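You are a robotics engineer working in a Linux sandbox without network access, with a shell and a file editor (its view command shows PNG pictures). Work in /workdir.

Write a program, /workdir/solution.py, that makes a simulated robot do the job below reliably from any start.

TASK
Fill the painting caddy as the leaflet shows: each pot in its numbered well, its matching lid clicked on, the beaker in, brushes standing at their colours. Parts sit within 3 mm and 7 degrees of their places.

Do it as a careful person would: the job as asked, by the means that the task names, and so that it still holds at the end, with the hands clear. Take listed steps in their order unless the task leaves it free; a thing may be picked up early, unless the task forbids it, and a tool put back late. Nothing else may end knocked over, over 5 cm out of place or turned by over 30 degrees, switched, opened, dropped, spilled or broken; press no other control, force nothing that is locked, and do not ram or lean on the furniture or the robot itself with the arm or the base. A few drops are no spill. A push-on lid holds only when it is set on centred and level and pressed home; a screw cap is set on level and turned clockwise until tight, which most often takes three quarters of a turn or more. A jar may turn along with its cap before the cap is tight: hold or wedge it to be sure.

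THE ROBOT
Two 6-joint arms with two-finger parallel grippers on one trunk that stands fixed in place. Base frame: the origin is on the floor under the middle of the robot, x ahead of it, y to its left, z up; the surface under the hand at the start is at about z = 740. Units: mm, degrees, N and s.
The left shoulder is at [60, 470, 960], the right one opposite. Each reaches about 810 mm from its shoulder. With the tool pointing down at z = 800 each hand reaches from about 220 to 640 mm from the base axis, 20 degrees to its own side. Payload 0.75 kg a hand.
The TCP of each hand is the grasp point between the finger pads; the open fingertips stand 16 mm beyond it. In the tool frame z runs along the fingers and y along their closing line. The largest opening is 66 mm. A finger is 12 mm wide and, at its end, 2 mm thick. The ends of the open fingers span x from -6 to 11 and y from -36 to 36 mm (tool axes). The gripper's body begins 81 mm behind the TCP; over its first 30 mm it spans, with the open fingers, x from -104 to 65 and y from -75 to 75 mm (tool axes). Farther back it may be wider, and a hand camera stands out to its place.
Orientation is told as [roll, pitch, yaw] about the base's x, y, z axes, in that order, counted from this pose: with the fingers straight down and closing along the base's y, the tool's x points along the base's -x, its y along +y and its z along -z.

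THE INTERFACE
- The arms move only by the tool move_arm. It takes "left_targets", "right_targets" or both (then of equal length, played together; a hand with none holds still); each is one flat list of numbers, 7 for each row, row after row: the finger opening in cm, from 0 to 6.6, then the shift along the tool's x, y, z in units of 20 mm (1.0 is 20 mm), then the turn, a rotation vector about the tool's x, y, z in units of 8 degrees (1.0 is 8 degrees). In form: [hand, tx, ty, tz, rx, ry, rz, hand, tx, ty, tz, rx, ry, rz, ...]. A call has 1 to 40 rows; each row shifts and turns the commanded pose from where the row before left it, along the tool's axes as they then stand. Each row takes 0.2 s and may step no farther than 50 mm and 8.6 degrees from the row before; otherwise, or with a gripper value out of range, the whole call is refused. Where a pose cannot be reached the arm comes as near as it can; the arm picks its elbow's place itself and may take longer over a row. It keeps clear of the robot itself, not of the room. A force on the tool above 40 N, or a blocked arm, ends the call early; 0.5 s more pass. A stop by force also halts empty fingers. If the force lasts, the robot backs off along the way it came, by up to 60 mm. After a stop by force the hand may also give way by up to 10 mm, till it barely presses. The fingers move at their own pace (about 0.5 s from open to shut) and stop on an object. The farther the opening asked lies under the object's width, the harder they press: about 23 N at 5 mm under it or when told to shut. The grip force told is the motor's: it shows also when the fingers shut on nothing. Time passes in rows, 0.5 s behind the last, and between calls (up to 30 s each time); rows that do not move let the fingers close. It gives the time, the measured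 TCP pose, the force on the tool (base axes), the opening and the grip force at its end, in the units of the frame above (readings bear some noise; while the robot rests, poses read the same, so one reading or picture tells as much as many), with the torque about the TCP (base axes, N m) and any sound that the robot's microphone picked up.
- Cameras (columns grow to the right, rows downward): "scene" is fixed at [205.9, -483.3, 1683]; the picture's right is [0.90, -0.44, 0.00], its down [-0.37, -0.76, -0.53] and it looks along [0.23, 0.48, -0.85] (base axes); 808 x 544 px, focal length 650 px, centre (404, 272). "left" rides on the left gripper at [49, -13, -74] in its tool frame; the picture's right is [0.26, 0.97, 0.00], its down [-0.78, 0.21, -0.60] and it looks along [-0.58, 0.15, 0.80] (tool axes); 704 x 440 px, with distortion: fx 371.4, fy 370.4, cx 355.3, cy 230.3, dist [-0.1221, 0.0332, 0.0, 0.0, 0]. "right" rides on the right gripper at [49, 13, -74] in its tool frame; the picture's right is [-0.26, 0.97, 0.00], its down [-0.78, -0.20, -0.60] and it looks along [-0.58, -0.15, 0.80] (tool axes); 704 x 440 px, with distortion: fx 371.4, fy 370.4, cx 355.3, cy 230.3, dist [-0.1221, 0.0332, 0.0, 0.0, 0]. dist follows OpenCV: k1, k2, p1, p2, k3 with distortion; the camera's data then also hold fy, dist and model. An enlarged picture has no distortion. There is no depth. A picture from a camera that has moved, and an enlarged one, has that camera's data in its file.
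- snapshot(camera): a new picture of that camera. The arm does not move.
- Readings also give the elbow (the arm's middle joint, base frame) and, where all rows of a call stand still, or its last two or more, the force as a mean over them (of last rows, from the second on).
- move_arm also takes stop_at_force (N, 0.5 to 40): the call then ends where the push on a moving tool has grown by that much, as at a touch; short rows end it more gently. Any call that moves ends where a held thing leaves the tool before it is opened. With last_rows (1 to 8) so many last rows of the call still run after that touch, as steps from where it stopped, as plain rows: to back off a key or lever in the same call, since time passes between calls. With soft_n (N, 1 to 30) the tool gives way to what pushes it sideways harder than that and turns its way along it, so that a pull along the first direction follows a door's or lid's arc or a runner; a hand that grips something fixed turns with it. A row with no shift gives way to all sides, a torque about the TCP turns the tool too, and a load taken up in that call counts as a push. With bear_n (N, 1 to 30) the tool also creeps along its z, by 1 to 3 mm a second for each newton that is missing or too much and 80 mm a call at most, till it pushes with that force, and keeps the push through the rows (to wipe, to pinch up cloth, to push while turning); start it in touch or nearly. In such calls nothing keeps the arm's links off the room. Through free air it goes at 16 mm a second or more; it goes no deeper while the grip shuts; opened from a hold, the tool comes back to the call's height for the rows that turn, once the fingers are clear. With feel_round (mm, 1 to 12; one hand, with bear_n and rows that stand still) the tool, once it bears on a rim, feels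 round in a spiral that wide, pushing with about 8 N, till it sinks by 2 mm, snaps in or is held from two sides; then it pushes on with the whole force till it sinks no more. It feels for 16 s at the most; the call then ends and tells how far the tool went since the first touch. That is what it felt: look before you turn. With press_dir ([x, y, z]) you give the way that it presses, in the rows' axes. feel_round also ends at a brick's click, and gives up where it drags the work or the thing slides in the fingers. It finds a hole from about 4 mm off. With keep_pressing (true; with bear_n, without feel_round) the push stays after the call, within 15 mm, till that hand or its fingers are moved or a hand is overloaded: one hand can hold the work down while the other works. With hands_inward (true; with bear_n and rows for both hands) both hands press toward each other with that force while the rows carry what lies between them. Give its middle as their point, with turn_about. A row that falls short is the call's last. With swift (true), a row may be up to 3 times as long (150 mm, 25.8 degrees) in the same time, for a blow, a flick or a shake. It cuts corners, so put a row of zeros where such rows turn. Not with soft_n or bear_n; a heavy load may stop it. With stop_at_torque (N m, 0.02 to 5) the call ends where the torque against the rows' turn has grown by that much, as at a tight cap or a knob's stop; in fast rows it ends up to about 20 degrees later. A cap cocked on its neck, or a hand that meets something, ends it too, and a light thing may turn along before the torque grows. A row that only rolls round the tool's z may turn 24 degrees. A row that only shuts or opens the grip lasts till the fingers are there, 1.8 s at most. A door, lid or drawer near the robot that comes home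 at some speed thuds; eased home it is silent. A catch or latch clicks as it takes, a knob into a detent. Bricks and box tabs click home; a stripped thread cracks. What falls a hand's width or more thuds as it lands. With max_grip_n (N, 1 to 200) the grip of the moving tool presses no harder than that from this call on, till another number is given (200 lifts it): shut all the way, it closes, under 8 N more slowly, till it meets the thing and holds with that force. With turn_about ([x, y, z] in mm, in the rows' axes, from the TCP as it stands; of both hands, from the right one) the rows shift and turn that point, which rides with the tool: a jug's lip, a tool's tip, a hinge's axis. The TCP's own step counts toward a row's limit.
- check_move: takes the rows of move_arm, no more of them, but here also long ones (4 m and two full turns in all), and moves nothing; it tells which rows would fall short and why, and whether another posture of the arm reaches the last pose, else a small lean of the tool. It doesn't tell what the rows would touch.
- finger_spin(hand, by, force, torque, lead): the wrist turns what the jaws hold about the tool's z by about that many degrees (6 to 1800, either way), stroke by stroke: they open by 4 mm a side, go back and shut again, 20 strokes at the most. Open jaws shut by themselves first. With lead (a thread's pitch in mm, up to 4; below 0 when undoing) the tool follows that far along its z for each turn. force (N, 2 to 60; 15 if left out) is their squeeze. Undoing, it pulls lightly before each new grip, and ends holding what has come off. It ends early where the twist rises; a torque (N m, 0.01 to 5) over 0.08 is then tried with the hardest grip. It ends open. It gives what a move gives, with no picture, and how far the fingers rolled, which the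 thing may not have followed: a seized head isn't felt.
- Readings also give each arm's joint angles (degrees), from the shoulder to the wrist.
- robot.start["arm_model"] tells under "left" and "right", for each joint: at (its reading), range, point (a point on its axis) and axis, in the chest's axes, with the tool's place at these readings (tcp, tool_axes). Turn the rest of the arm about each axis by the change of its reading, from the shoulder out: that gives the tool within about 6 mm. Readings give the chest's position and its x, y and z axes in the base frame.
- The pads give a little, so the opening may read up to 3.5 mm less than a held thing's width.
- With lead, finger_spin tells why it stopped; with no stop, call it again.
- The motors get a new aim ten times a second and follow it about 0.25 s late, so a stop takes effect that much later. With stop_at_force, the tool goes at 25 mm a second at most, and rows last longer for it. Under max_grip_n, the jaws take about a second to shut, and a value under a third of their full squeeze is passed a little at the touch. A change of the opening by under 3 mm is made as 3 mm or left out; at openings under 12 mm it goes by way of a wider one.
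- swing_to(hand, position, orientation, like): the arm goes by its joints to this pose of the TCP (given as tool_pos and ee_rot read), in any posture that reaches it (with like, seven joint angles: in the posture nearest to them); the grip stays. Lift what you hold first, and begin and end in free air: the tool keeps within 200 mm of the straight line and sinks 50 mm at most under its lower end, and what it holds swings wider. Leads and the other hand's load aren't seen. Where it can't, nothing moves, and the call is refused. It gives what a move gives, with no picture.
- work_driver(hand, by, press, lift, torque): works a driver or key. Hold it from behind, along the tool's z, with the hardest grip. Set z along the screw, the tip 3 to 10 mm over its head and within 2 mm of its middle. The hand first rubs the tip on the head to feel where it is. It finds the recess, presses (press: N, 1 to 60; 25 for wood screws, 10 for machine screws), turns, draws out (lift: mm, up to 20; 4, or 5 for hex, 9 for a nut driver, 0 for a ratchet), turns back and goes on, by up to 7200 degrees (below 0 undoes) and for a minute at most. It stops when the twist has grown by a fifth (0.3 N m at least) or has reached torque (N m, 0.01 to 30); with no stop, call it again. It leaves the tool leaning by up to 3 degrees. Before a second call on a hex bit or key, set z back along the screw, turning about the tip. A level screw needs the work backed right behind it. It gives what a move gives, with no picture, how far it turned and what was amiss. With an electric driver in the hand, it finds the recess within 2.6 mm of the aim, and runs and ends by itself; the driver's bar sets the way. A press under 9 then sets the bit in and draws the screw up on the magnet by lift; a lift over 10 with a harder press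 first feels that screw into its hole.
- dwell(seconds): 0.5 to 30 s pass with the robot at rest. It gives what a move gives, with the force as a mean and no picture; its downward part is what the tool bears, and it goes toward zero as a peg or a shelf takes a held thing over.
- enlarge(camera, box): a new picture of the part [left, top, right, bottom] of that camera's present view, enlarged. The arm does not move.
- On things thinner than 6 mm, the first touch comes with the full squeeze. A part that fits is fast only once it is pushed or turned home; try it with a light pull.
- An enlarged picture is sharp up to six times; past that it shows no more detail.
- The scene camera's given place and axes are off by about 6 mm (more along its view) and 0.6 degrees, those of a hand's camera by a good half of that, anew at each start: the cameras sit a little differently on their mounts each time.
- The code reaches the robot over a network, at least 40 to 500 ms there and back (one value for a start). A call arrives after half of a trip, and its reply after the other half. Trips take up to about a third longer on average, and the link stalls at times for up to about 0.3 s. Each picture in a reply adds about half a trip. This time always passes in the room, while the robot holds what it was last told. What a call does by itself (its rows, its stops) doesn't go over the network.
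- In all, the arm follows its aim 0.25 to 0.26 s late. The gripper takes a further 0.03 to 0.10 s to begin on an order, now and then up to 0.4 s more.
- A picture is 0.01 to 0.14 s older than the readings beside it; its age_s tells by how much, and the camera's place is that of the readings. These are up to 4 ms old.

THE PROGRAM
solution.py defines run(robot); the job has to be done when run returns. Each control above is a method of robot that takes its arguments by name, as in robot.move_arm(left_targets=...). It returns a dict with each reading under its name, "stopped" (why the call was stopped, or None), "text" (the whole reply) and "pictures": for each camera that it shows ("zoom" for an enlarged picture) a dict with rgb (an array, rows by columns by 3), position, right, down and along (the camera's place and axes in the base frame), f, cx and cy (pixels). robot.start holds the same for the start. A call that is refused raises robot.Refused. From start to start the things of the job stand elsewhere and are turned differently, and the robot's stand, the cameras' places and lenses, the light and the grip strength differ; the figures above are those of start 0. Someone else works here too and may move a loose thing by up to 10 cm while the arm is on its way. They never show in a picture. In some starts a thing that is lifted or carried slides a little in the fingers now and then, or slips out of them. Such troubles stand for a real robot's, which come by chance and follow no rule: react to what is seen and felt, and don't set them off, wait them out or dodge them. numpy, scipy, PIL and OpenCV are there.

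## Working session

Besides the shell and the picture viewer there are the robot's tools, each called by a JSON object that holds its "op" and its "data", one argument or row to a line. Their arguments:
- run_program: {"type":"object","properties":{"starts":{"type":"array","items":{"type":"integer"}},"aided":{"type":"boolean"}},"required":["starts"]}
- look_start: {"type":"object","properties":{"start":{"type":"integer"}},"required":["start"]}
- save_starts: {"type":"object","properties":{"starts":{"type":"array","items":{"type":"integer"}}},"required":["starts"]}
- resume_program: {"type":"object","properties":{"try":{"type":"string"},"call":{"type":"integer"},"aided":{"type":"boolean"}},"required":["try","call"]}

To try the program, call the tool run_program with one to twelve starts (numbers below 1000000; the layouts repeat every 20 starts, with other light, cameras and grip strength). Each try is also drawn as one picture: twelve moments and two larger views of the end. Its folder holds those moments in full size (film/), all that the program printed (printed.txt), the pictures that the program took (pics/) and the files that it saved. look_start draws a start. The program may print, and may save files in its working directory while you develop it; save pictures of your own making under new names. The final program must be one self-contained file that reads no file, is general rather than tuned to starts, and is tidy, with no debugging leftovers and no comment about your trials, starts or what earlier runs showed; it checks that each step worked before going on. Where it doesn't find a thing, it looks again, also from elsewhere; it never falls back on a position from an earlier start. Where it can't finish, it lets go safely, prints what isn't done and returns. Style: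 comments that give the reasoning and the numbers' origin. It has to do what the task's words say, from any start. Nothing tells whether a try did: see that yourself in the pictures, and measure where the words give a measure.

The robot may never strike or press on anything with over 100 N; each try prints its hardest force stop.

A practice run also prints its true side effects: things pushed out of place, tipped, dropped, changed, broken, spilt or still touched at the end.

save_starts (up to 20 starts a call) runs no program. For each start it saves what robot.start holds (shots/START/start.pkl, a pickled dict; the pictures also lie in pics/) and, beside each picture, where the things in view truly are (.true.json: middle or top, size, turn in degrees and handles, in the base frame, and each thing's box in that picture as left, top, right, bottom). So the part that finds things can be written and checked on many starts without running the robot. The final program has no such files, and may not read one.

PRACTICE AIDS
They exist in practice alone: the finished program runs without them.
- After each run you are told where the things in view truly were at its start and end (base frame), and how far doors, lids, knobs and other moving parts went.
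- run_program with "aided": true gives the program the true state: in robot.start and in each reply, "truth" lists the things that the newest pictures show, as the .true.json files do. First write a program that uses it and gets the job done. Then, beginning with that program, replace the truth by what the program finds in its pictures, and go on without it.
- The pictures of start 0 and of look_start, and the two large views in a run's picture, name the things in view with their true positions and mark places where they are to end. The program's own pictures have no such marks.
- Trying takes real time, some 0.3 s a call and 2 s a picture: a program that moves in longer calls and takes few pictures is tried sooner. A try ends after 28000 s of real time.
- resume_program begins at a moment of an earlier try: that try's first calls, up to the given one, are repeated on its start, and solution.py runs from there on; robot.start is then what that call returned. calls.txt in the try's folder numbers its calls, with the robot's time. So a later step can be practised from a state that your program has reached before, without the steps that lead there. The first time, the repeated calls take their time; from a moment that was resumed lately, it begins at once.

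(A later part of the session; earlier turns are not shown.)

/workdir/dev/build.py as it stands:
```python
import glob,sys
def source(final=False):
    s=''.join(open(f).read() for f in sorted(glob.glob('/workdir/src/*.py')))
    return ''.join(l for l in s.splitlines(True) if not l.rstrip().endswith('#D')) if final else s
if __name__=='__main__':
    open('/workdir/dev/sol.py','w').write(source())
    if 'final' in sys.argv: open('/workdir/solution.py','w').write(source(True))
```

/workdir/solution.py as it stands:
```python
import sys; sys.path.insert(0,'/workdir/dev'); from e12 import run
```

```bash
cd /workdir; cat src/10_geometry.py src/20_arm.py
```

```text
import itertools
import math

import cv2
import numpy as np

cv2.setNumThreads(1)
def log(*a): pass  #D
def mark(*a, **k): pass  #D
def dump(*a): pass  #D

# ---------------------------------------------------------------- geometry
# Lengths are in mm and angles in degrees throughout.

TABLE = 740.0
UP = np.array([0.0, 0.0, 1.0])
DEG = math.pi / 180


def vec(*values):
    return np.array(values, float)


def norm(v):
    return float(np.linalg.norm(v))


def unit(v):
    return v / (np.linalg.norm(v, axis=-1, keepdims=True) + 1e-12)


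def cross(a, b):
    return a[..., [1, 2, 0]] * b[..., [2, 0, 1]] - a[..., [2, 0, 1]] * b[..., [1, 2, 0]]


def turn(v):
    """The rotation matrix of a rotation vector."""
    return cv2.Rodrigues(np.asarray(v, float) * DEG)[0]


def turn_vector(R):
    return cv2.Rodrigues(np.ascontiguousarray(R))[0].ravel() / DEG


def rz(a):
    c, s = math.cos(a * DEG), math.sin(a * DEG)
    return np.array([[c, -s, 0], [s, c, 0], [0, 0, 1]])


def ry(a):
    c, s = math.cos(a * DEG), math.sin(a * DEG)
    return np.array([[c, 0, s], [0, 1, 0], [-s, 0, c]])


def bearing(v):
    return math.degrees(math.atan2(v[1], v[0]))


def wrap(a):
    return (a + 180) % 360 - 180


def angle_between(a, b):
    return math.degrees(math.atan2(norm(cross(a, b)), float(a @ b)))


def aligning(a, b):
    """The shortest turn that takes direction a to direction b."""
    return turn(unit(cross(a, b)) * angle_between(a, b))


def ring(n):
    """n unit vectors round the z axis."""
    a = (np.arange(n) + 0.5) * 2 * math.pi / n
    return np.c_[np.cos(a), np.sin(a), np.zeros(n)]


class Pose:
    """A frame: its origin p and its axes, the columns of R."""

    def __init__(self, p=(0, 0, 0), R=None):
        self.p = np.array(p, float)
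        self.R = np.eye(3) if R is None else R

    def __mul__(self, other):
        return Pose(self.out(other.p), self.R @ other.R)

    def out(self, points):
        return np.asarray(points, float) @ self.R.T + self.p

    def into(self, points):
        return (np.asarray(points, float) - self.p) @ self.R

    def inverse(self):
        return Pose(-self.p @ self.R, self.R.T)

    def nudged(self, x):
        """Shifted by x[:3] and turned about its own origin by x[3:], both along the outer axes."""
        return Pose(self.p + x[:3], turn(x[3:]) @ self.R)

    def minus(self, other):
        return np.r_[self.p - other.p, turn_vector(self.R @ other.R.T)]

    def shifted(self, d):
        return Pose(self.p + d, self.R)

    @property
    def axis(self):
        return self.R[:, 2]


class Trouble(Exception):
    """A step has not worked; the caller may try it afresh."""


class Lost(Trouble):
    """A thorough search has failed, so there is no use in trying again at once."""


class Stall(Trouble):
    """The arm has stopped short of a pose, as it may where its wrist passes through straight."""


# ---------------------------------------------------------------- the arms
# Link lengths and joint ranges are those of robot.start["arm_model"]. Joints are counted as on
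# the right arm: waist, shoulder, elbow, forearm roll, wrist pitch, wrist roll.

UPPER_ARM, FOREARM, HAND = vec(60, 0, 300), 300.0, 199.7
JOINT_LOW = vec(-175, -104, 12, -175, -105, -175)     # under 12 the elbow would bend backward
JOINT_HIGH = vec(175, 70, 178, 175, 126, 175)
FINGERS_DOWN = np.diag([-1.0, 1.0, -1.0])
OPEN = 66.0
STIFFNESS = vec(2, 4.3, 4.8, 1, 1.6, 0.5)             # N m a degree, measured by pressing on things


def camera_mount(sign):
    """The nominal hand camera in the tool frame: columns right, down, along."""
    axes = np.array([[-0.2560 * sign, 0.9667, 0], [-0.7757, -0.2053 * sign, -0.5967],
                     [-0.5769, -0.1528 * sign, 0.8024]]).T
    u, _, v = np.linalg.svd(axes)
    return Pose((48.7, 12.85 * sign, -73.7), u @ v)


def chain(shoulder, q):
    """The tool's pose at joint angles q, each joint's axis, and a point on each axis."""
    waist = rz(q[0])
    forearm = waist @ ry(q[1] + q[2])
    rolled = forearm @ rz(q[3])
    R = rolled @ ry(q[4]) @ rz(q[5])
    elbow = shoulder + waist @ ry(q[1]) @ UPPER_ARM
    wrist = elbow + FOREARM * forearm[:, 2]
    axes = np.array([UP, waist[:, 1], waist[:, 1], forearm[:, 2], rolled[:, 1], R[:, 2]])
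    return Pose(wrist + HAND * R[:, 2], R), axes, np.array([shoulder, shoulder, elbow, wrist, wrist, wrist])


def jacobian(point, axes, pivots):
    """Shift of a point (rows 0-2) and turn (rows 3-5) for one degree of each joint."""
    return np.vstack([cross(axes, point - pivots).T * DEG, axes.T])


class Arm:
    """One arm. Its methods deal in true joint angles and poses: readings plus calibrated offsets."""

    def __init__(self, robot, side):
        self.robot, self.side = robot, side
        self.sign = 1 if side == "right" else -1
        self.shoulder = vec(60, -470 * self.sign, 960)
        self.offsets = np.zeros(6)
        self.mount = camera_mount(self.sign)
        self.casts = []                     # its camera's colour cast in each picture
        self.opening = OPEN
        self.slip = np.zeros(6)             # the way each joint last moved
        self.band_gain = np.ones(6)
        self.clicked = False
        self.held = None                    # the thing in the fingers
        self.hold = None                    # its pose in the tool frame
        self.read(robot.start)
        self.command = self.q_read - self.droop(self.q_read)[0]

    def read(self, reply):
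        """Joint angles are told to 0.1 degree only, a millimetre at the hand: the pose refines them."""
        told = np.array(reply[self.side + "_joint angles"], float)[[0, 1, 3, 4, 5, 6]]
        told[[0, 3, 5]] *= self.sign
        roll, pitch, yaw = reply[self.side + "_ee_rot"]
        pose = Pose(reply[self.side + "_tool_pos"], rz(yaw) @ ry(pitch) @ turn((roll, 0, 0)) @ FINGERS_DOWN)
        tool, axes, pivots = chain(self.shoulder, told)
        J = jacobian(tool.p, axes, pivots)
        self.q_read = told + np.linalg.solve(J.T @ J + np.eye(6), J.T @ pose.minus(tool))
        self.width = reply[self.side + "_grip_width"]
        self.force = np.array(reply.get(self.side + "_mean force", reply[self.side + "_wrist_force"]), float)

    @property
    def q(self):
        return self.q_read + self.offsets

    def tool(self, q=None):
        return chain(self.shoulder, self.q if q is None else q)[0]

    def eye(self, q=None):
        return self.tool(q) * self.mount

    def has_dropped(self):
        return self.held is not None and self.width < 2 * self.held.shape.radius - 7

    # ---- postures

    def joints(self, pose):
        """Joint angles for a pose of the tool, the elbow up; None if it is out of reach."""
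        d = pose.out((0, 0, -HAND)) - self.shoulder
        out, span, upper = norm(d[:2]), norm(d), norm(UPPER_ARM)
        if out < 60 or not 100 < span < upper + FOREARM:
            return None
        line = math.degrees(math.atan2(out, d[2]))
        upper_angle = line - math.degrees(math.acos((span ** 2 + upper ** 2 - FOREARM ** 2) / (2 * span * upper)))
        fore_angle = line + math.degrees(math.acos((span ** 2 + FOREARM ** 2 - upper ** 2) / (2 * span * FOREARM)))
        shoulder = upper_angle - math.degrees(math.atan2(UPPER_ARM[0], UPPER_ARM[2]))
        wrist = (rz(bearing(d)) @ ry(fore_angle)).T @ pose.R
        roll = (bearing(wrist[:, 2]) + 90) % 180 - 90
        wrist = rz(-roll) @ wrist
        return vec(bearing(d), shoulder, fore_angle - shoulder, roll,
                   bearing(wrist[[2, 0], 2]), bearing(wrist[1, [1, 0]]))

    def posture(self, point, lean, grip=(0, 0, 0), swing=0.0, roll=0.0):
        """Joint angles that put the tool's point `grip` at `point`. The tool leans away from the shoulder
        by `lean`, is turned about the vertical by `swing` and about its own axis by `roll`."""
        R = ry(180 - lean) @ rz(roll)
        d = point - self.shoulder
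        aside = math.degrees(math.asin(np.clip((R @ grip)[1] / norm(d[:2]), -1, 1)))
        R = rz(bearing(d) - aside + swing) @ R
        return self.joints(Pose(point - R @ grip, R))

    def raised(self, q, height):
        """Posture q lifted to about that height by the shoulder alone, which is always within reach;
        the wrist keeps the tool's lean."""
        tool = self.tool(q)
        if tool.p[2] >= height:
            return q
        wrist = tool.out((0, 0, -HAND)) - self.shoulder
        high = min(wrist[2] + height - tool.p[2], 0.8 * norm(wrist))
        lifted = rz(bearing(wrist)) @ vec(math.sqrt(norm(wrist) ** 2 - high ** 2), 0, high)
        return self.solve(q, tool.shifted(lifted - wrist), free=0.1)

    def solve(self, q, goal, grip=(0, 0, 0), free=1.0):
        """Joint angles near q that put the point `grip` where it is with the tool at `goal`, and turn
        the tool as there. With a small `free` the turn about the vertical matters little, as for round
        things; that spares the forearm wide swings where the wrist is nearly straight."""
        q, target = q.copy(), goal.out(grip)
        weight = vec(1, 1, 1, 2, 2, 2 * free)
        roll = q[3]
        for _ in range(25):
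            tool, axes, pivots = chain(self.shoulder, q)
            point = tool.out(grip)
            J = jacobian(point, axes, pivots) * weight[:, None]
            error = np.r_[target - point, turn_vector(goal.R @ tool.R.T)] * weight
            H, g = J.T @ J + 1e-3 * np.eye(6), J.T @ error
            H[3, 3] += 0.01
            g[3] += 0.01 * (roll - q[3])
            step = np.linalg.solve(H, g)
            q += step * min(1.0, 12 / (abs(step).max() + 1e-9))
            if abs(step).max() < 0.005:
                break
        return q

    def spare(self, q):
        """How many degrees posture q stays inside the joints' ranges."""
        if q is None:
            return -99.0
        told = q - self.offsets
        bend = min(q[2], told[2]) - JOINT_LOW[2]        # near the straight elbow a degree gives little reach
        return float(min((told - JOINT_LOW).min(), (JOINT_HIGH - told).min(), bend / 3))

    def line(self, q, shift, grip=(0, 0, 0), step=6.0):
        """Postures along a straight shift of the tool from posture q, the end included."""
        start, n = self.tool(q), max(1, math.ceil(norm(shift) / step))
        path = []
        for i in range(1, n + 1):
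            q = self.solve(q, start.shifted(np.asarray(shift, float) * i / n), grip, free=0.3)
            path.append(q)
        return path

    def sweep(self, q0, q1, step=40.0):
        """Postures from q0 to q1, joint by joint, easing in and out so that a load is not jolted."""
        tools = [self.tool(q0 + (q1 - q0) * t) for t in np.linspace(0, 1, 5)]
        moves = np.array([b.minus(a) for a, b in zip(tools, tools[1:])])
        rows = 4 * max(np.linalg.norm(moves[:, :3], axis=1).max() / step,
                       np.linalg.norm(moves[:, 3:], axis=1).max() / 7.5)
        n = math.ceil(rows) + (2 if rows > 1 else 0)
        pace = np.minimum(1, np.minimum(np.arange(1, n + 1), np.arange(n, 0, -1)) / 3)
        return [q0 + (q1 - q0) * t for t in np.cumsum(pace) / pace.sum()] if n else [q1]

    # ---- driving soft joints

    def droop(self, q):
        """How far each joint sags beyond its command, and half the width of its friction band.
        Both were measured in slow to-and-fro moves; they grow with the links' level reach."""
        upper = norm(UPPER_ARM) * math.sin((q[1] + 11.3) * DEG)
        fore = FOREARM * math.sin((q[1] + q[2]) * DEG)
        tool, axes, _ = chain(self.shoulder, q)
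        hand = HAND * axes @ cross(UP, tool.axis)
        sag = vec(0, 0.0033 * upper + 0.0018 * fore, 0.0017 * fore, 0, 0, 0) + vec(0, 0.0009, 0.0005, 0.003, 0.002, 0) * hand
        band = vec(0.27, 0.27, 0.27, 0.17, 0.15, 0.2) + 0.42 * abs(sag)
        return sag, band * self.band_gain

    def lead(self, q, force, grip):
        """What to add to the commands at posture q for the point `grip` to push with `force`."""
        tool, axes, pivots = chain(self.shoulder, q)
        return jacobian(tool.out(grip), axes, pivots)[:3].T @ force / DEG / 1000 / STIFFNESS

    def follow(self, path, opening=None, touching=False, lead=0.0):
        """Pass through the postures, a row each. A joint trails its command by its friction band,
        so the command leads by as much in the way the joint is going. `lead` adds to every command."""
        if self.has_dropped():
            raise Trouble(f"the {self.held} has slipped out")
        if opening is not None:
            self.opening = opening
        start, last, commands = self.q_read, self.q_read, []
        for q in path:
            q = q - self.offsets
            sag, band = self.droop(q)
            moving = abs(q - last) > 0.025
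            self.slip = np.where(moving, np.sign(q - last), self.slip)
            last = np.where(moving, q, last)
            commands.append(q - sag + band * self.slip + lead)
        self.send(commands + commands[-1:])
        if not touching:
            self.learn(start, self.slip)

    def learn(self, start, slip):
        """Rows are relative, so the command is known only by reckoning. A joint that has just slid lies
        at the edge of its friction band, which tells where its command really is."""
        sag, band = self.droop(self.q_read)
        slid = (self.q_read - start) * slip > 0.08
        miss = self.q_read - sag + band * slip - self.command
        outside = np.sign(miss) * np.maximum(0, abs(self.q_read - sag - self.command) - band - 0.1)
        self.command = self.command + np.where(slid, 0.5 * miss, 0.7 * outside)
        self.band_gain = np.clip(self.band_gain - 0.08 * slid * np.clip(miss * slip / band, -1, 1), 0.5, 1.6)

    def send(self, commands):
        """Play joint commands as rows within the limits of 50 mm and 8.6 degrees. Once the elbow or the
        wrist has been nearly straight, the hand can be 25 mm from where it is read until the next call;
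        so the rows after that go in a call of their own."""
        rows, q, cut = [], self.command, 0
        pose = chain(self.shoulder, q)[0]
        for goal in commands:
            goal = np.clip(goal, JOINT_LOW + 0.3, JOINT_HIGH - 0.3)
            move = chain(self.shoulder, goal)[0].minus(pose)
            n = max(1, math.ceil(max(norm(move[:3]) / 45, norm(move[3:]) / 8)))
            for i in range(1, n + 1):
                there = chain(self.shoulder, q + (goal - q) * i / n)[0]
                rows.append([self.opening / 10, *(pose.into(there.p) / 20), *(turn_vector(pose.R.T @ there.R) / 8)])
                pose = there
            if q[2] < 28 or abs(q[4]) < 12:
                cut = len(rows)
            q = goal
        self.command = q
        cut = min(cut, len(rows) - 1)
        for part in rows[:cut], rows[cut:]:
            for i in range(0, len(part), 40):
                self.play(part[i:i + 40])

    def play(self, rows):
        reply = self.robot.move_arm(**{self.side + "_targets": [float(value) for row in rows for value in row]})
        self.read(reply)
        self.clicked |= any(sound in str(reply.get("heard")) for sound in ("snap", "click"))
        if reply.get("heard") or reply["stopped"] or "reach" in reply["text"]: log("HEARD", reply.get("heard"), "STOP", reply["stopped"], [l for l in reply["text"].splitlines() if "reach" in l])  #D
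        if reply["stopped"] or "out of reach" in reply["text"]:
            # The robot has set its command back to about where the arm stands.
            self.command = self.q_read - self.droop(self.q_read)[0]
            self.slip = np.zeros(6)
            raise Trouble(reply["stopped"]) if reply["stopped"] else Stall("the arm has stopped short")

    def shift(self, by, grip=(0, 0, 0), step=12.0, **how):
        self.follow(self.line(self.q, by, grip, step), **how)

    def relax(self):
        """Take all push out of the commands, so that the hand does not jump when it lets go."""
        self.send([self.q_read - self.droop(self.q_read)[0]])

    def set_fingers(self, opening):
        """A row that only works the grip lasts till the fingers are there."""
        self.opening = opening
        self.send([self.command])

    def settle(self, q, grip=(0, 0, 0), within=0.7, tries=6, weight=(1, 1, 1)):
        """Trim the point `grip` to where posture q has it; give what is left of the error."""
        goal = self.tool(q)
        for attempt in range(tries + 1):
            tool, axes, pivots = chain(self.shoulder, self.q)
            error = goal.out(grip) - tool.out(grip)
            tilt = turn_vector(goal.R @ tool.R.T)
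            if attempt == tries or (norm(error * weight) < within and norm(tilt[:2]) < 1.2):
                return error
            if norm(tilt[:2]) > 1.0 or norm(error) > 6:
                step = self.solve(self.q, goal, grip, free=0.1) - self.q
            else:
                # The wrist's small joints move in jerks; the three large ones do the fine work.
                J = jacobian(tool.out(grip), axes, pivots)[:3, :3]
                step = np.r_[np.linalg.solve(J.T @ J + 0.3 * np.eye(3), J.T @ error), 0, 0, 0]
            self.creep(step)

    def creep(self, step):
        """A small step: a joint going on its way needs just that step, one turning back crosses its band."""
        start = self.q_read
        sag, band = self.droop(start)
        way = np.where(abs(step) > 0.025, np.sign(step), 0)
        ahead = (self.command + sag - start) * way
        lead = np.where(way == self.slip, np.clip(ahead, band - 0.1, band + 0.3), band - 0.05)
        command = np.where(way != 0, start + step - sag + lead * way, self.command)
        self.slip = np.where(way != 0, way, self.slip)
        self.send([command])
        self.learn(start, way)
```

```bash
cd /workdir/dev; python3 build.py; echo "import sys; sys.path.insert(0,'/workdir/dev'); from e9 import run" > ../solution.py; python3 -c "import sol; print('ok')"; cd ..; cat src/30_camera.py src/40_caddy.py
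```

```text
ok

# ---------------------------------------------------------------- pictures

FINGER_COLOUR = vec(1.11, 1, 0.915)     # the black fingers' red, green and blue, as most cameras show them


def finger_corners(width, side, back):
    """A finger's section `back` mm behind its tip. It is a wedge, as measured in the hand's pictures."""
    x = (-1.0 - 0.352 * back, 8.8 + 0.203 * back)
    y = (width / 2 + 0.096 * back, width / 2 + 2.2 + 0.425 * back)
    return np.array([[a, side * b, 16 - back] for a in x for b in y])


class View:
    """One picture, with the pose of its camera in the base frame."""

    def __init__(self, picture, pose):
        self.pose = pose
        self.rgb = cv2.GaussianBlur(np.asarray(picture["rgb"], np.float32), (0, 0), 0.8)
        self.size = vec(*self.rgb.shape[1::-1])
        self.focal = vec(picture["f"], picture.get("fy", picture["f"]))
        self.centre = vec(picture["cx"], picture["cy"])
        self.k = np.asarray(picture.get("dist", (0, 0)), float)[:2]
        self.hidden = np.zeros(self.rgb.shape[:2], np.uint8)
        self.gain = np.ones(3)

    def project(self, points, pose=None):
        c = (pose or self.pose).into(points)
        xy = np.clip(c[..., :2] / np.maximum(c[..., 2:], 1.0), -3, 3)
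        r2 = (xy ** 2).sum(-1, keepdims=True)
        return self.centre + self.focal * xy * (1 + self.k[0] * r2 + self.k[1] * r2 ** 2)

    def sample(self, pixels, image=None, outside=None):
        pixels = np.asarray(pixels, np.float32)
        grid = pixels if pixels.ndim == 3 else pixels.reshape(1, -1, 2)
        mode = cv2.BORDER_REPLICATE if outside is None else cv2.BORDER_CONSTANT
        values = cv2.remap(self.rgb if image is None else image, grid, None, cv2.INTER_LINEAR,
                           borderMode=mode, borderValue=outside or 0)
        return values if pixels.ndim == 3 else values[0]

    def clear(self, pixels):
        """Whether the pixels lie in the picture and are not covered by the hand."""
        return self.sample(pixels, self.hidden, outside=255) == 0

    def colours(self, points):
        """The colours at those of the points that are in sight, and which these are."""
        if not len(points):
            return np.zeros((0, 3)), np.zeros(0, bool)
        pixels = self.project(points)
        shown = self.clear(pixels)
        return np.minimum(self.sample(pixels)[shown] * self.gain, 255), shown

    def hide(self, points, pose=None, margin=3):
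        """Cover the hull of some points."""
        hull = cv2.convexHull(np.round(self.project(points, pose)).astype(np.int32))
        cv2.fillConvexPoly(self.hidden, hull, 255)
        cv2.polylines(self.hidden, [hull], True, 255, 2 * margin)

    def hide_fingers(self, mount, width):
        for side in (1, -1):
            for back in range(0, 70, 10):
                self.hide(np.vstack([finger_corners(width, side, b) for b in (back, back + 10)]), mount)
            # From 50 mm behind the tip the finger widens into its root.
            root = [(x, side * (width / 2 + y), z) for x in (-22, 23) for y in (4, 42) for z in (-37, -62)]
            self.hide(np.array(root, float), mount)

    def balance(self, casts):
        """Take the camera's cast out of the colours that are read. The fingers show it, as they never burn
        out; `casts` gathers it from picture to picture. No channel is lowered, so a burnt one stays so."""
        fingers = self.rgb[cv2.erode(self.hidden, np.ones((41, 41))) > 0]
        casts.append(unit(np.median(fingers[::5], 0) / FINGER_COLOUR))
        cast = np.median(casts, 0)
        self.gain = cast.max() / cast

    def plan(self, centre, half, step, pose=None):
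        """The picture as seen from above on the level plane through `centre`: colours, what is
        visible, and the point at each cell."""
        x, y = (np.arange(-h, h + step / 2, step) for h in half)
        points = centre + np.stack(np.broadcast_arrays(x[:, None], y[None, :], 0.0), -1)
        pixels = self.project(points, pose)
        ahead = (pose or self.pose).into(points)[..., 2] > 20
        return self.sample(pixels), self.clear(pixels) & ahead, points


def brightness(rgb):
    return rgb @ np.float32([0.3, 0.5, 0.2])


def darker(profiles):
    """Edge strength where the picture darkens along the profiles, as a share of its brightness."""
    light = brightness(profiles)
    return -2 * np.gradient(light, axis=1) / (light.mean(1, keepdims=True) + 12)


def paler(profiles):
    """Edge strength where the picture turns white along the profiles: its weakest channel rises."""
    return 2 * np.gradient(profiles.min(2), axis=1) / (profiles.max(2).mean(1, keepdims=True) + 12)


def changing(profiles):
    """Edge strength for any change of colour."""
    return 1.3 * np.linalg.norm(np.gradient(profiles, axis=1), axis=2) / (profiles.max(2).mean(1, keepdims=True) + 12)


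def find_edges(view, pixels, normals, reach, strength):
    """The best edge within `reach` pixels along each normal: found or not, and its pixel."""
    s = np.arange(-reach - 0.5, reach + 0.75, 0.5)
    along = pixels[:, None] + s[None, :, None] * normals[:, None]
    edge = strength(view.sample(along))
    peak = (edge[:, 1:-1] >= edge[:, :-2]) & (edge[:, 1:-1] >= edge[:, 2:])
    score = edge[:, 1:-1] * peak * view.clear(along)[:, 1:-1] * np.exp(-0.5 * (s[1:-1] / reach) ** 2)
    k, i = score.argmax(1) + 1, np.arange(len(pixels))
    a, b, c = edge[i, k - 1], edge[i, k], edge[i, k + 1]
    offset = s[k] + 0.25 * np.clip((a - c) / np.minimum(a - 2 * b + c, -1e-6), -2, 2)
    return score.max(1) > 0.02, pixels + offset[:, None] * normals


class Fit:
    """A pose fitted to edges: how many of the model's visible points agree, and the information matrix."""

    def __init__(self, pose, agree, visible, information):
        self.pose, self.agree, self.visible, self.information = pose, agree, visible, information
        self.share = agree / max(visible, 1)


def fit_edges(views, pose, outline, spread, reaches, prior=None):
    """Fit a body's pose to its edges in the views.

    outline(pose, view) gives edge points and tangents in the base frame and the kind of edge to look
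    for; seen from the camera, the body's inside is left of the tangent. `spread` is how far the pose is
    expected to be from `prior` (shift and turn along the base axes)."""
    prior, hold = prior or pose, np.diag(1 / np.asarray(spread, float) ** 2)
    agree, visible, information = 0, 0, np.zeros((6, 6))
    for reach in reaches:
        matches, visible = [], 0
        for view in views:
            points, tangents, strength = outline(pose, view)
            pixels = view.project(points)
            normals = unit(view.project(points + 0.1 * tangents) - pixels)[:, ::-1] * (1, -1)
            shown = view.clear(pixels) & (view.pose.into(points)[:, 2] > 15)
            # Where both sides are burnt out to white, no edge can show.
            shown &= np.min([view.sample(pixels + s * normals).min(1) for s in (-2.5, 0, 2.5)], 0) < 232
            found, at = find_edges(view, pixels, normals, reach, strength)
            visible += int(shown.sum())
            found &= shown
            matches.append((view, pose.into(points[found]), at[found], normals[found]))
        if sum(len(m[1]) for m in matches) < 8:
            return Fit(pose, 0, visible, np.zeros((6, 6)))
        for _ in range(3):
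            misses, slopes = [], []
            for view, body, at, normals in matches:
                points = pose.out(body)
                pixels = view.project(points)
                slope = np.stack([((view.project(points + 0.01 * e) - pixels) * normals).sum(1) * 100
                                  for e in np.eye(3)], 1)
                misses.append(((at - pixels) * normals).sum(1))
                slopes.append(np.c_[slope, cross(points - pose.p, slope) * DEG])
            miss, J = np.concatenate(misses), np.vstack(slopes)
            # Edges are found to about 0.3 pixel, but neighbours share their errors: count each as 1.
            weight = 1 / (1 + (miss / max(0.5, reach / 4)) ** 2)
            information = (J.T * weight) @ J
            pose = pose.nudged(np.linalg.solve(information + hold, J.T @ (weight * miss) + hold @ prior.minus(pose)))
        agree = int((abs(miss) < 1.0).sum())
    return Fit(pose, agree, visible, information)


def finger_outline(width):
    """The three edges of each finger that stand out against the background, in the tool frame."""
    points, tangents = [], []
    for side in (1, -1):
        tip, mid, far = (finger_corners(width, side, back) for back in (0, 22, 40))
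        for a, b, n in ((mid[3], tip[3], 12), (tip[2], tip[0], 6), (tip[0], far[0], 12)):
            points.append(a + np.linspace(0.12, 0.88, n)[:, None] * (b - a))
            tangents.append(np.tile(unit(b - a) * side, (n, 1)))
    points, tangents = np.vstack(points), np.vstack(tangents)
    return lambda pose, view: (pose.out(points), tangents @ pose.R.T, darker)


# ---------------------------------------------------------------- the caddy
# Its frame lies on the table under its middle: x runs from well 1 to well 4, y from the row 5-8 to the
# row 1-4. All sizes were measured in enlarged pictures.

PLATE = vec(160, 75, 30)                    # half length, half width, height
BLOCK_LOW, BLOCK_HIGH = vec(72, 22, 30), vec(160, 70, 48)
WELLS = [vec(-128 + 56 * i, y, PLATE[2]) for y in (42, -26) for i in range(4)]
BEAKER_WELL = vec(116, -30, PLATE[2])
HOLES = [vec(86 + 30 * i, 52, BLOCK_HIGH[2]) for i in range(3)]
DOTS = [hole - (0, 19, 0) for hole in HOLES]
WELL_DEPTH, HOLE_DEPTH = 14.0, 32.0        # as felt
WELL_RADIUS, BEAKER_WELL_RADIUS, HOLE_RADIUS, DOT_RADIUS = 16.5, 24.5, 4.8, 6.9


def caddy_edges(eye):
    """The caddy's edges as seen from `eye`, in its frame: points, tangents, and which are painted dots."""
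    points, tangents, dots = [], [], []

    def circle(centre, radius, chamfer, depth, n):
        # The dark inside begins at the chamfer's lower edge, unless its upper edge hides that.
        out = ring(n)
        upper = centre + (radius + chamfer) * out
        hides = ((eye - upper) * out).sum(1) * depth > (eye - upper)[:, 2] * chamfer
        points.append(np.where(hides[:, None], upper, centre + radius * out - depth * UP))
        tangents.append(cross(UP, out))
        dots.extend([depth == 0] * n)

    def border(corners, z):
        for a, b in zip(corners, corners[1:]):
            a, b = vec(*a, z), vec(*b, z)
            n = int(norm(b - a) / 5)
            points.append(a + (np.arange(n)[:, None] + 0.5) / n * (b - a))
            tangents.append(np.tile(unit(b - a), (n, 1)))
            dots.extend([False] * n)

    for well in WELLS:
        circle(well, WELL_RADIUS, 0.85, 1.25, 28)
    circle(BEAKER_WELL, BEAKER_WELL_RADIUS, 0.9, 1.25, 40)
    for hole, dot in zip(HOLES, DOTS):
        circle(hole, HOLE_RADIUS, 1.4, 1.4, 12)
        circle(dot, DOT_RADIUS, 0, 0, 14)
    (x, y, z), (x0, y0, _), (x1, y1, z1) = PLATE, BLOCK_LOW, BLOCK_HIGH
    border([(x, y0), (x, -y), (-x, -y), (-x, y), (x0, y)], z)
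    border([(x0, y0), (x0, y1), (x1, y1), (x1, y0), (x0, y0)], z1)
    return np.vstack(points), np.vstack(tangents), np.array(dots)


def behind_block(points, eye):
    """Whether the line of sight to each point passes through the brush block."""
    d = eye - points
    d[abs(d) < 1e-6] = 1e-6
    t = np.stack([(BLOCK_LOW + 0.3 - points) / d, (BLOCK_HIGH - (0.3, 0.3, 2.0) - points) / d])
    return np.maximum(t.min(0).max(1), 0) < t.max(0).min(1)


def behind_cylinder(points, eye, foot, radius, height):
    """Whether the line of sight to each point passes through an upright cylinder."""
    d, c = eye - points, foot - points
    rise = np.maximum(d[:, 2], 1e-3)
    nearest = (c[:, :2] * d[:, :2]).sum(1) / ((d[:, :2] ** 2).sum(1) + 1e-9)
    low, high = np.maximum(c[:, 2] / rise, 0), np.minimum((c[:, 2] + height) / rise, 1)
    t = np.clip(nearest, low, np.maximum(low, high))
    return (high > low) & (np.linalg.norm(t[:, None] * d[:, :2] - c[:, :2], axis=1) < radius)


def caddy_outline(covers=()):
    """The caddy's outline for fit_edges, less what the upright cylinders `covers` hide."""
    def outline(pose, view):
        eye = pose.into(view.pose.p)
        points, tangents, dots = caddy_edges(eye)
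        shown = ~behind_block(points, eye)
        points = pose.out(points)
        for foot, radius, height in covers:
            shown &= ~behind_cylinder(points, view.pose.p, foot, radius + 1.5, height + 1)
        dots = dots[shown, None]
        return points[shown], tangents[shown] @ pose.R.T, lambda p: np.where(dots, changing(p), darker(p))
    return outline


def search_caddy(view, near, doubt, covers=()):
    """Find the caddy within 140 mm and 36 degrees of the pose `near`. The camera may be tilted by
    `doubt` degrees more or less than it is thought to be."""
    step, guesses = 2.5, []
    points, tangents, dots = caddy_edges(vec(0, 0, 1e4))
    flat = ~dots & (points[:, 2] < PLATE[2] + 1)
    points, inward = points[flat], cross(UP, tangents[flat])
    tilts = [(a, b, 0) for a in (-doubt, 0, doubt) for b in (-doubt, 0, doubt)] if doubt else [(0, 0, 0)]
    for tilt, rise in itertools.product(tilts, (-10, 10) if doubt else (0,)):
        eye = view.pose.nudged(vec(0, 0, rise, *tilt))
        rgb, seen, cells = view.plan(near.p + PLATE[2] * UP, (320, 320), step, eye)
        light = cv2.GaussianBlur(np.log(brightness(rgb) + 12), (0, 0), 1.3)
        slope = np.dstack(np.gradient(light))
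        slope *= (cv2.erode(seen.astype(np.uint8), np.ones((5, 5))) / (np.linalg.norm(slope, axis=2) + 0.04))[..., None]
        for yaw in bearing(near.R[:, 0]) + np.arange(-36, 37, 4):
            pattern = np.zeros((145, 145, 2), np.float32)
            cell = np.round((points @ rz(yaw).T)[:, :2] / step).astype(int) + 72
            pattern[cell[:, 0], cell[:, 1]] = -(inward @ rz(yaw).T)[:, :2]
            _, best, _, (j, i) = cv2.minMaxLoc(cv2.matchTemplate(slope.astype(np.float32), pattern, cv2.TM_CCORR))
            found = Pose(cells[i + 72, j + 72] - PLATE[2] * UP, rz(yaw))
            guesses.append((best, view.pose * eye.inverse() * found))
    guesses.sort(key=lambda g: -g[0])
    fits = [fit_edges([view], pose, caddy_outline(covers), (30, 30, 30, 5, 5, 5), (10, 8, 6, 4, 3, 2))
            for _, pose in guesses[:8]]
    return max(fits, key=lambda f: f.agree)


# ---------------------------------------------------------------- self-calibration

class Calibration:
    """The readings are some degrees off, nearly all of it by a fixed offset in each joint and in each
    camera's mount. The caddy is a body of known shape, so every picture of it measures the camera's true
    pose. All such pictures together give the offsets, the mounts and the caddy's place by least squares.

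    Unknowns: for each arm 6 joint offsets and 6 for the mount; then x, y, z and turn of the caddy for
    each spell in which it has stood still."""

    # Expected sizes of the offsets, and of the mount's shift and turn (the task's figures).
    ARM_SPREAD = vec(1.5, 1.5, 2, 3, 3, 3, 3, 3, 4, 0.3, 0.3, 0.3)
    # What fixed offsets do not explain of a camera's pose: play and flex.
    POSE_NOISE = vec(0.45, 0.45, 0.45, 0.08, 0.08, 0.08)

    def __init__(self, arms):
        self.arms, self.sights, self.finger_sights = arms, [], []
        self.x = np.zeros(12 * len(arms))

    @property
    def caddy(self):
        return self.caddy_at(len(self.x) - 4)

    def caddy_at(self, k):
        return Pose(self.x[k:k + 3], rz(self.x[k + 3]))

    def caddy_moved(self, pose):
        self.x = np.r_[self.x, pose.p[:2], TABLE, bearing(pose.R[:, 0])]

    def add_fingers(self, arm, fit):
        """`fit` is the tool's pose as the camera shows it, with the camera at arm.mount."""
        self.finger_sights.append((arm, fit.pose.inverse() * arm.mount, self.as_camera(fit, arm.mount)))
        self.adjust()

    def add_caddy(self, arm, view, fit):
        spread = np.linalg.inv(self.as_camera(fit, view.pose) + 1e-6 * np.eye(6)) + np.diag(self.POSE_NOISE ** 2)
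        self.sights.append((arm, arm.q_read, len(self.x) - 4, fit.pose.inverse() * view.pose, np.linalg.inv(spread)))
        self.adjust()

    @staticmethod
    def as_camera(fit, camera):
        """The information on a body's pose, restated for the pose of the camera that sees it."""
        A = np.eye(6)
        A[:3, 3:] = cross(np.eye(3), fit.pose.p - camera.p).T * DEG
        return A.T @ fit.information @ A

    def adjust(self):
        for _ in range(3):
            n, x = len(self.x), self.x
            spread = np.r_[np.tile(self.ARM_SPREAD, len(self.arms)), np.tile((1e3, 1e3, 0.3, 1e3), n // 4)][:n]
            usual = np.where(spread > 100, x, np.where(np.arange(n) < 12 * len(self.arms), 0, TABLE))
            H, g = np.diag(spread ** -2.0), (usual - x) / spread ** 2

            def add(J, miss, information):
                information = information / (1 + miss @ information @ miss / 25)     # outliers count less
                H[:] += J.T @ information @ J
                g[:] += J.T @ information @ miss

            for arm, mount, information in self.finger_sights:
                k, J = 12 * self.arms.index(arm), np.zeros((6, n))
                J[:, k + 6:k + 12] = np.eye(6)
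                add(J, mount.minus(arm.mount), information)
            for arm, q_read, spell, seen, information in self.sights:
                k, J = 12 * self.arms.index(arm), np.zeros((6, n))
                tool, axes, pivots = chain(arm.shoulder, q_read + arm.offsets)
                eye, caddy = tool * arm.mount, self.caddy_at(spell)
                J[:, k:k + 6] = jacobian(eye.p, axes, pivots)
                J[:3, k + 6:k + 9] = J[3:, k + 9:k + 12] = tool.R
                J[:3, spell:spell + 3] = -np.eye(3)
                J[:, spell + 3] = -np.r_[cross(UP, eye.p - caddy.p) * DEG, UP]
                add(J, (caddy * seen).minus(eye), information)
            self.x = x + np.linalg.solve(H, g)
            for k, arm in enumerate(self.arms):
                arm.offsets = self.x[12 * k:12 * k + 6]
                arm.mount = camera_mount(arm.sign).nudged(self.x[12 * k + 6:12 * k + 12])
```

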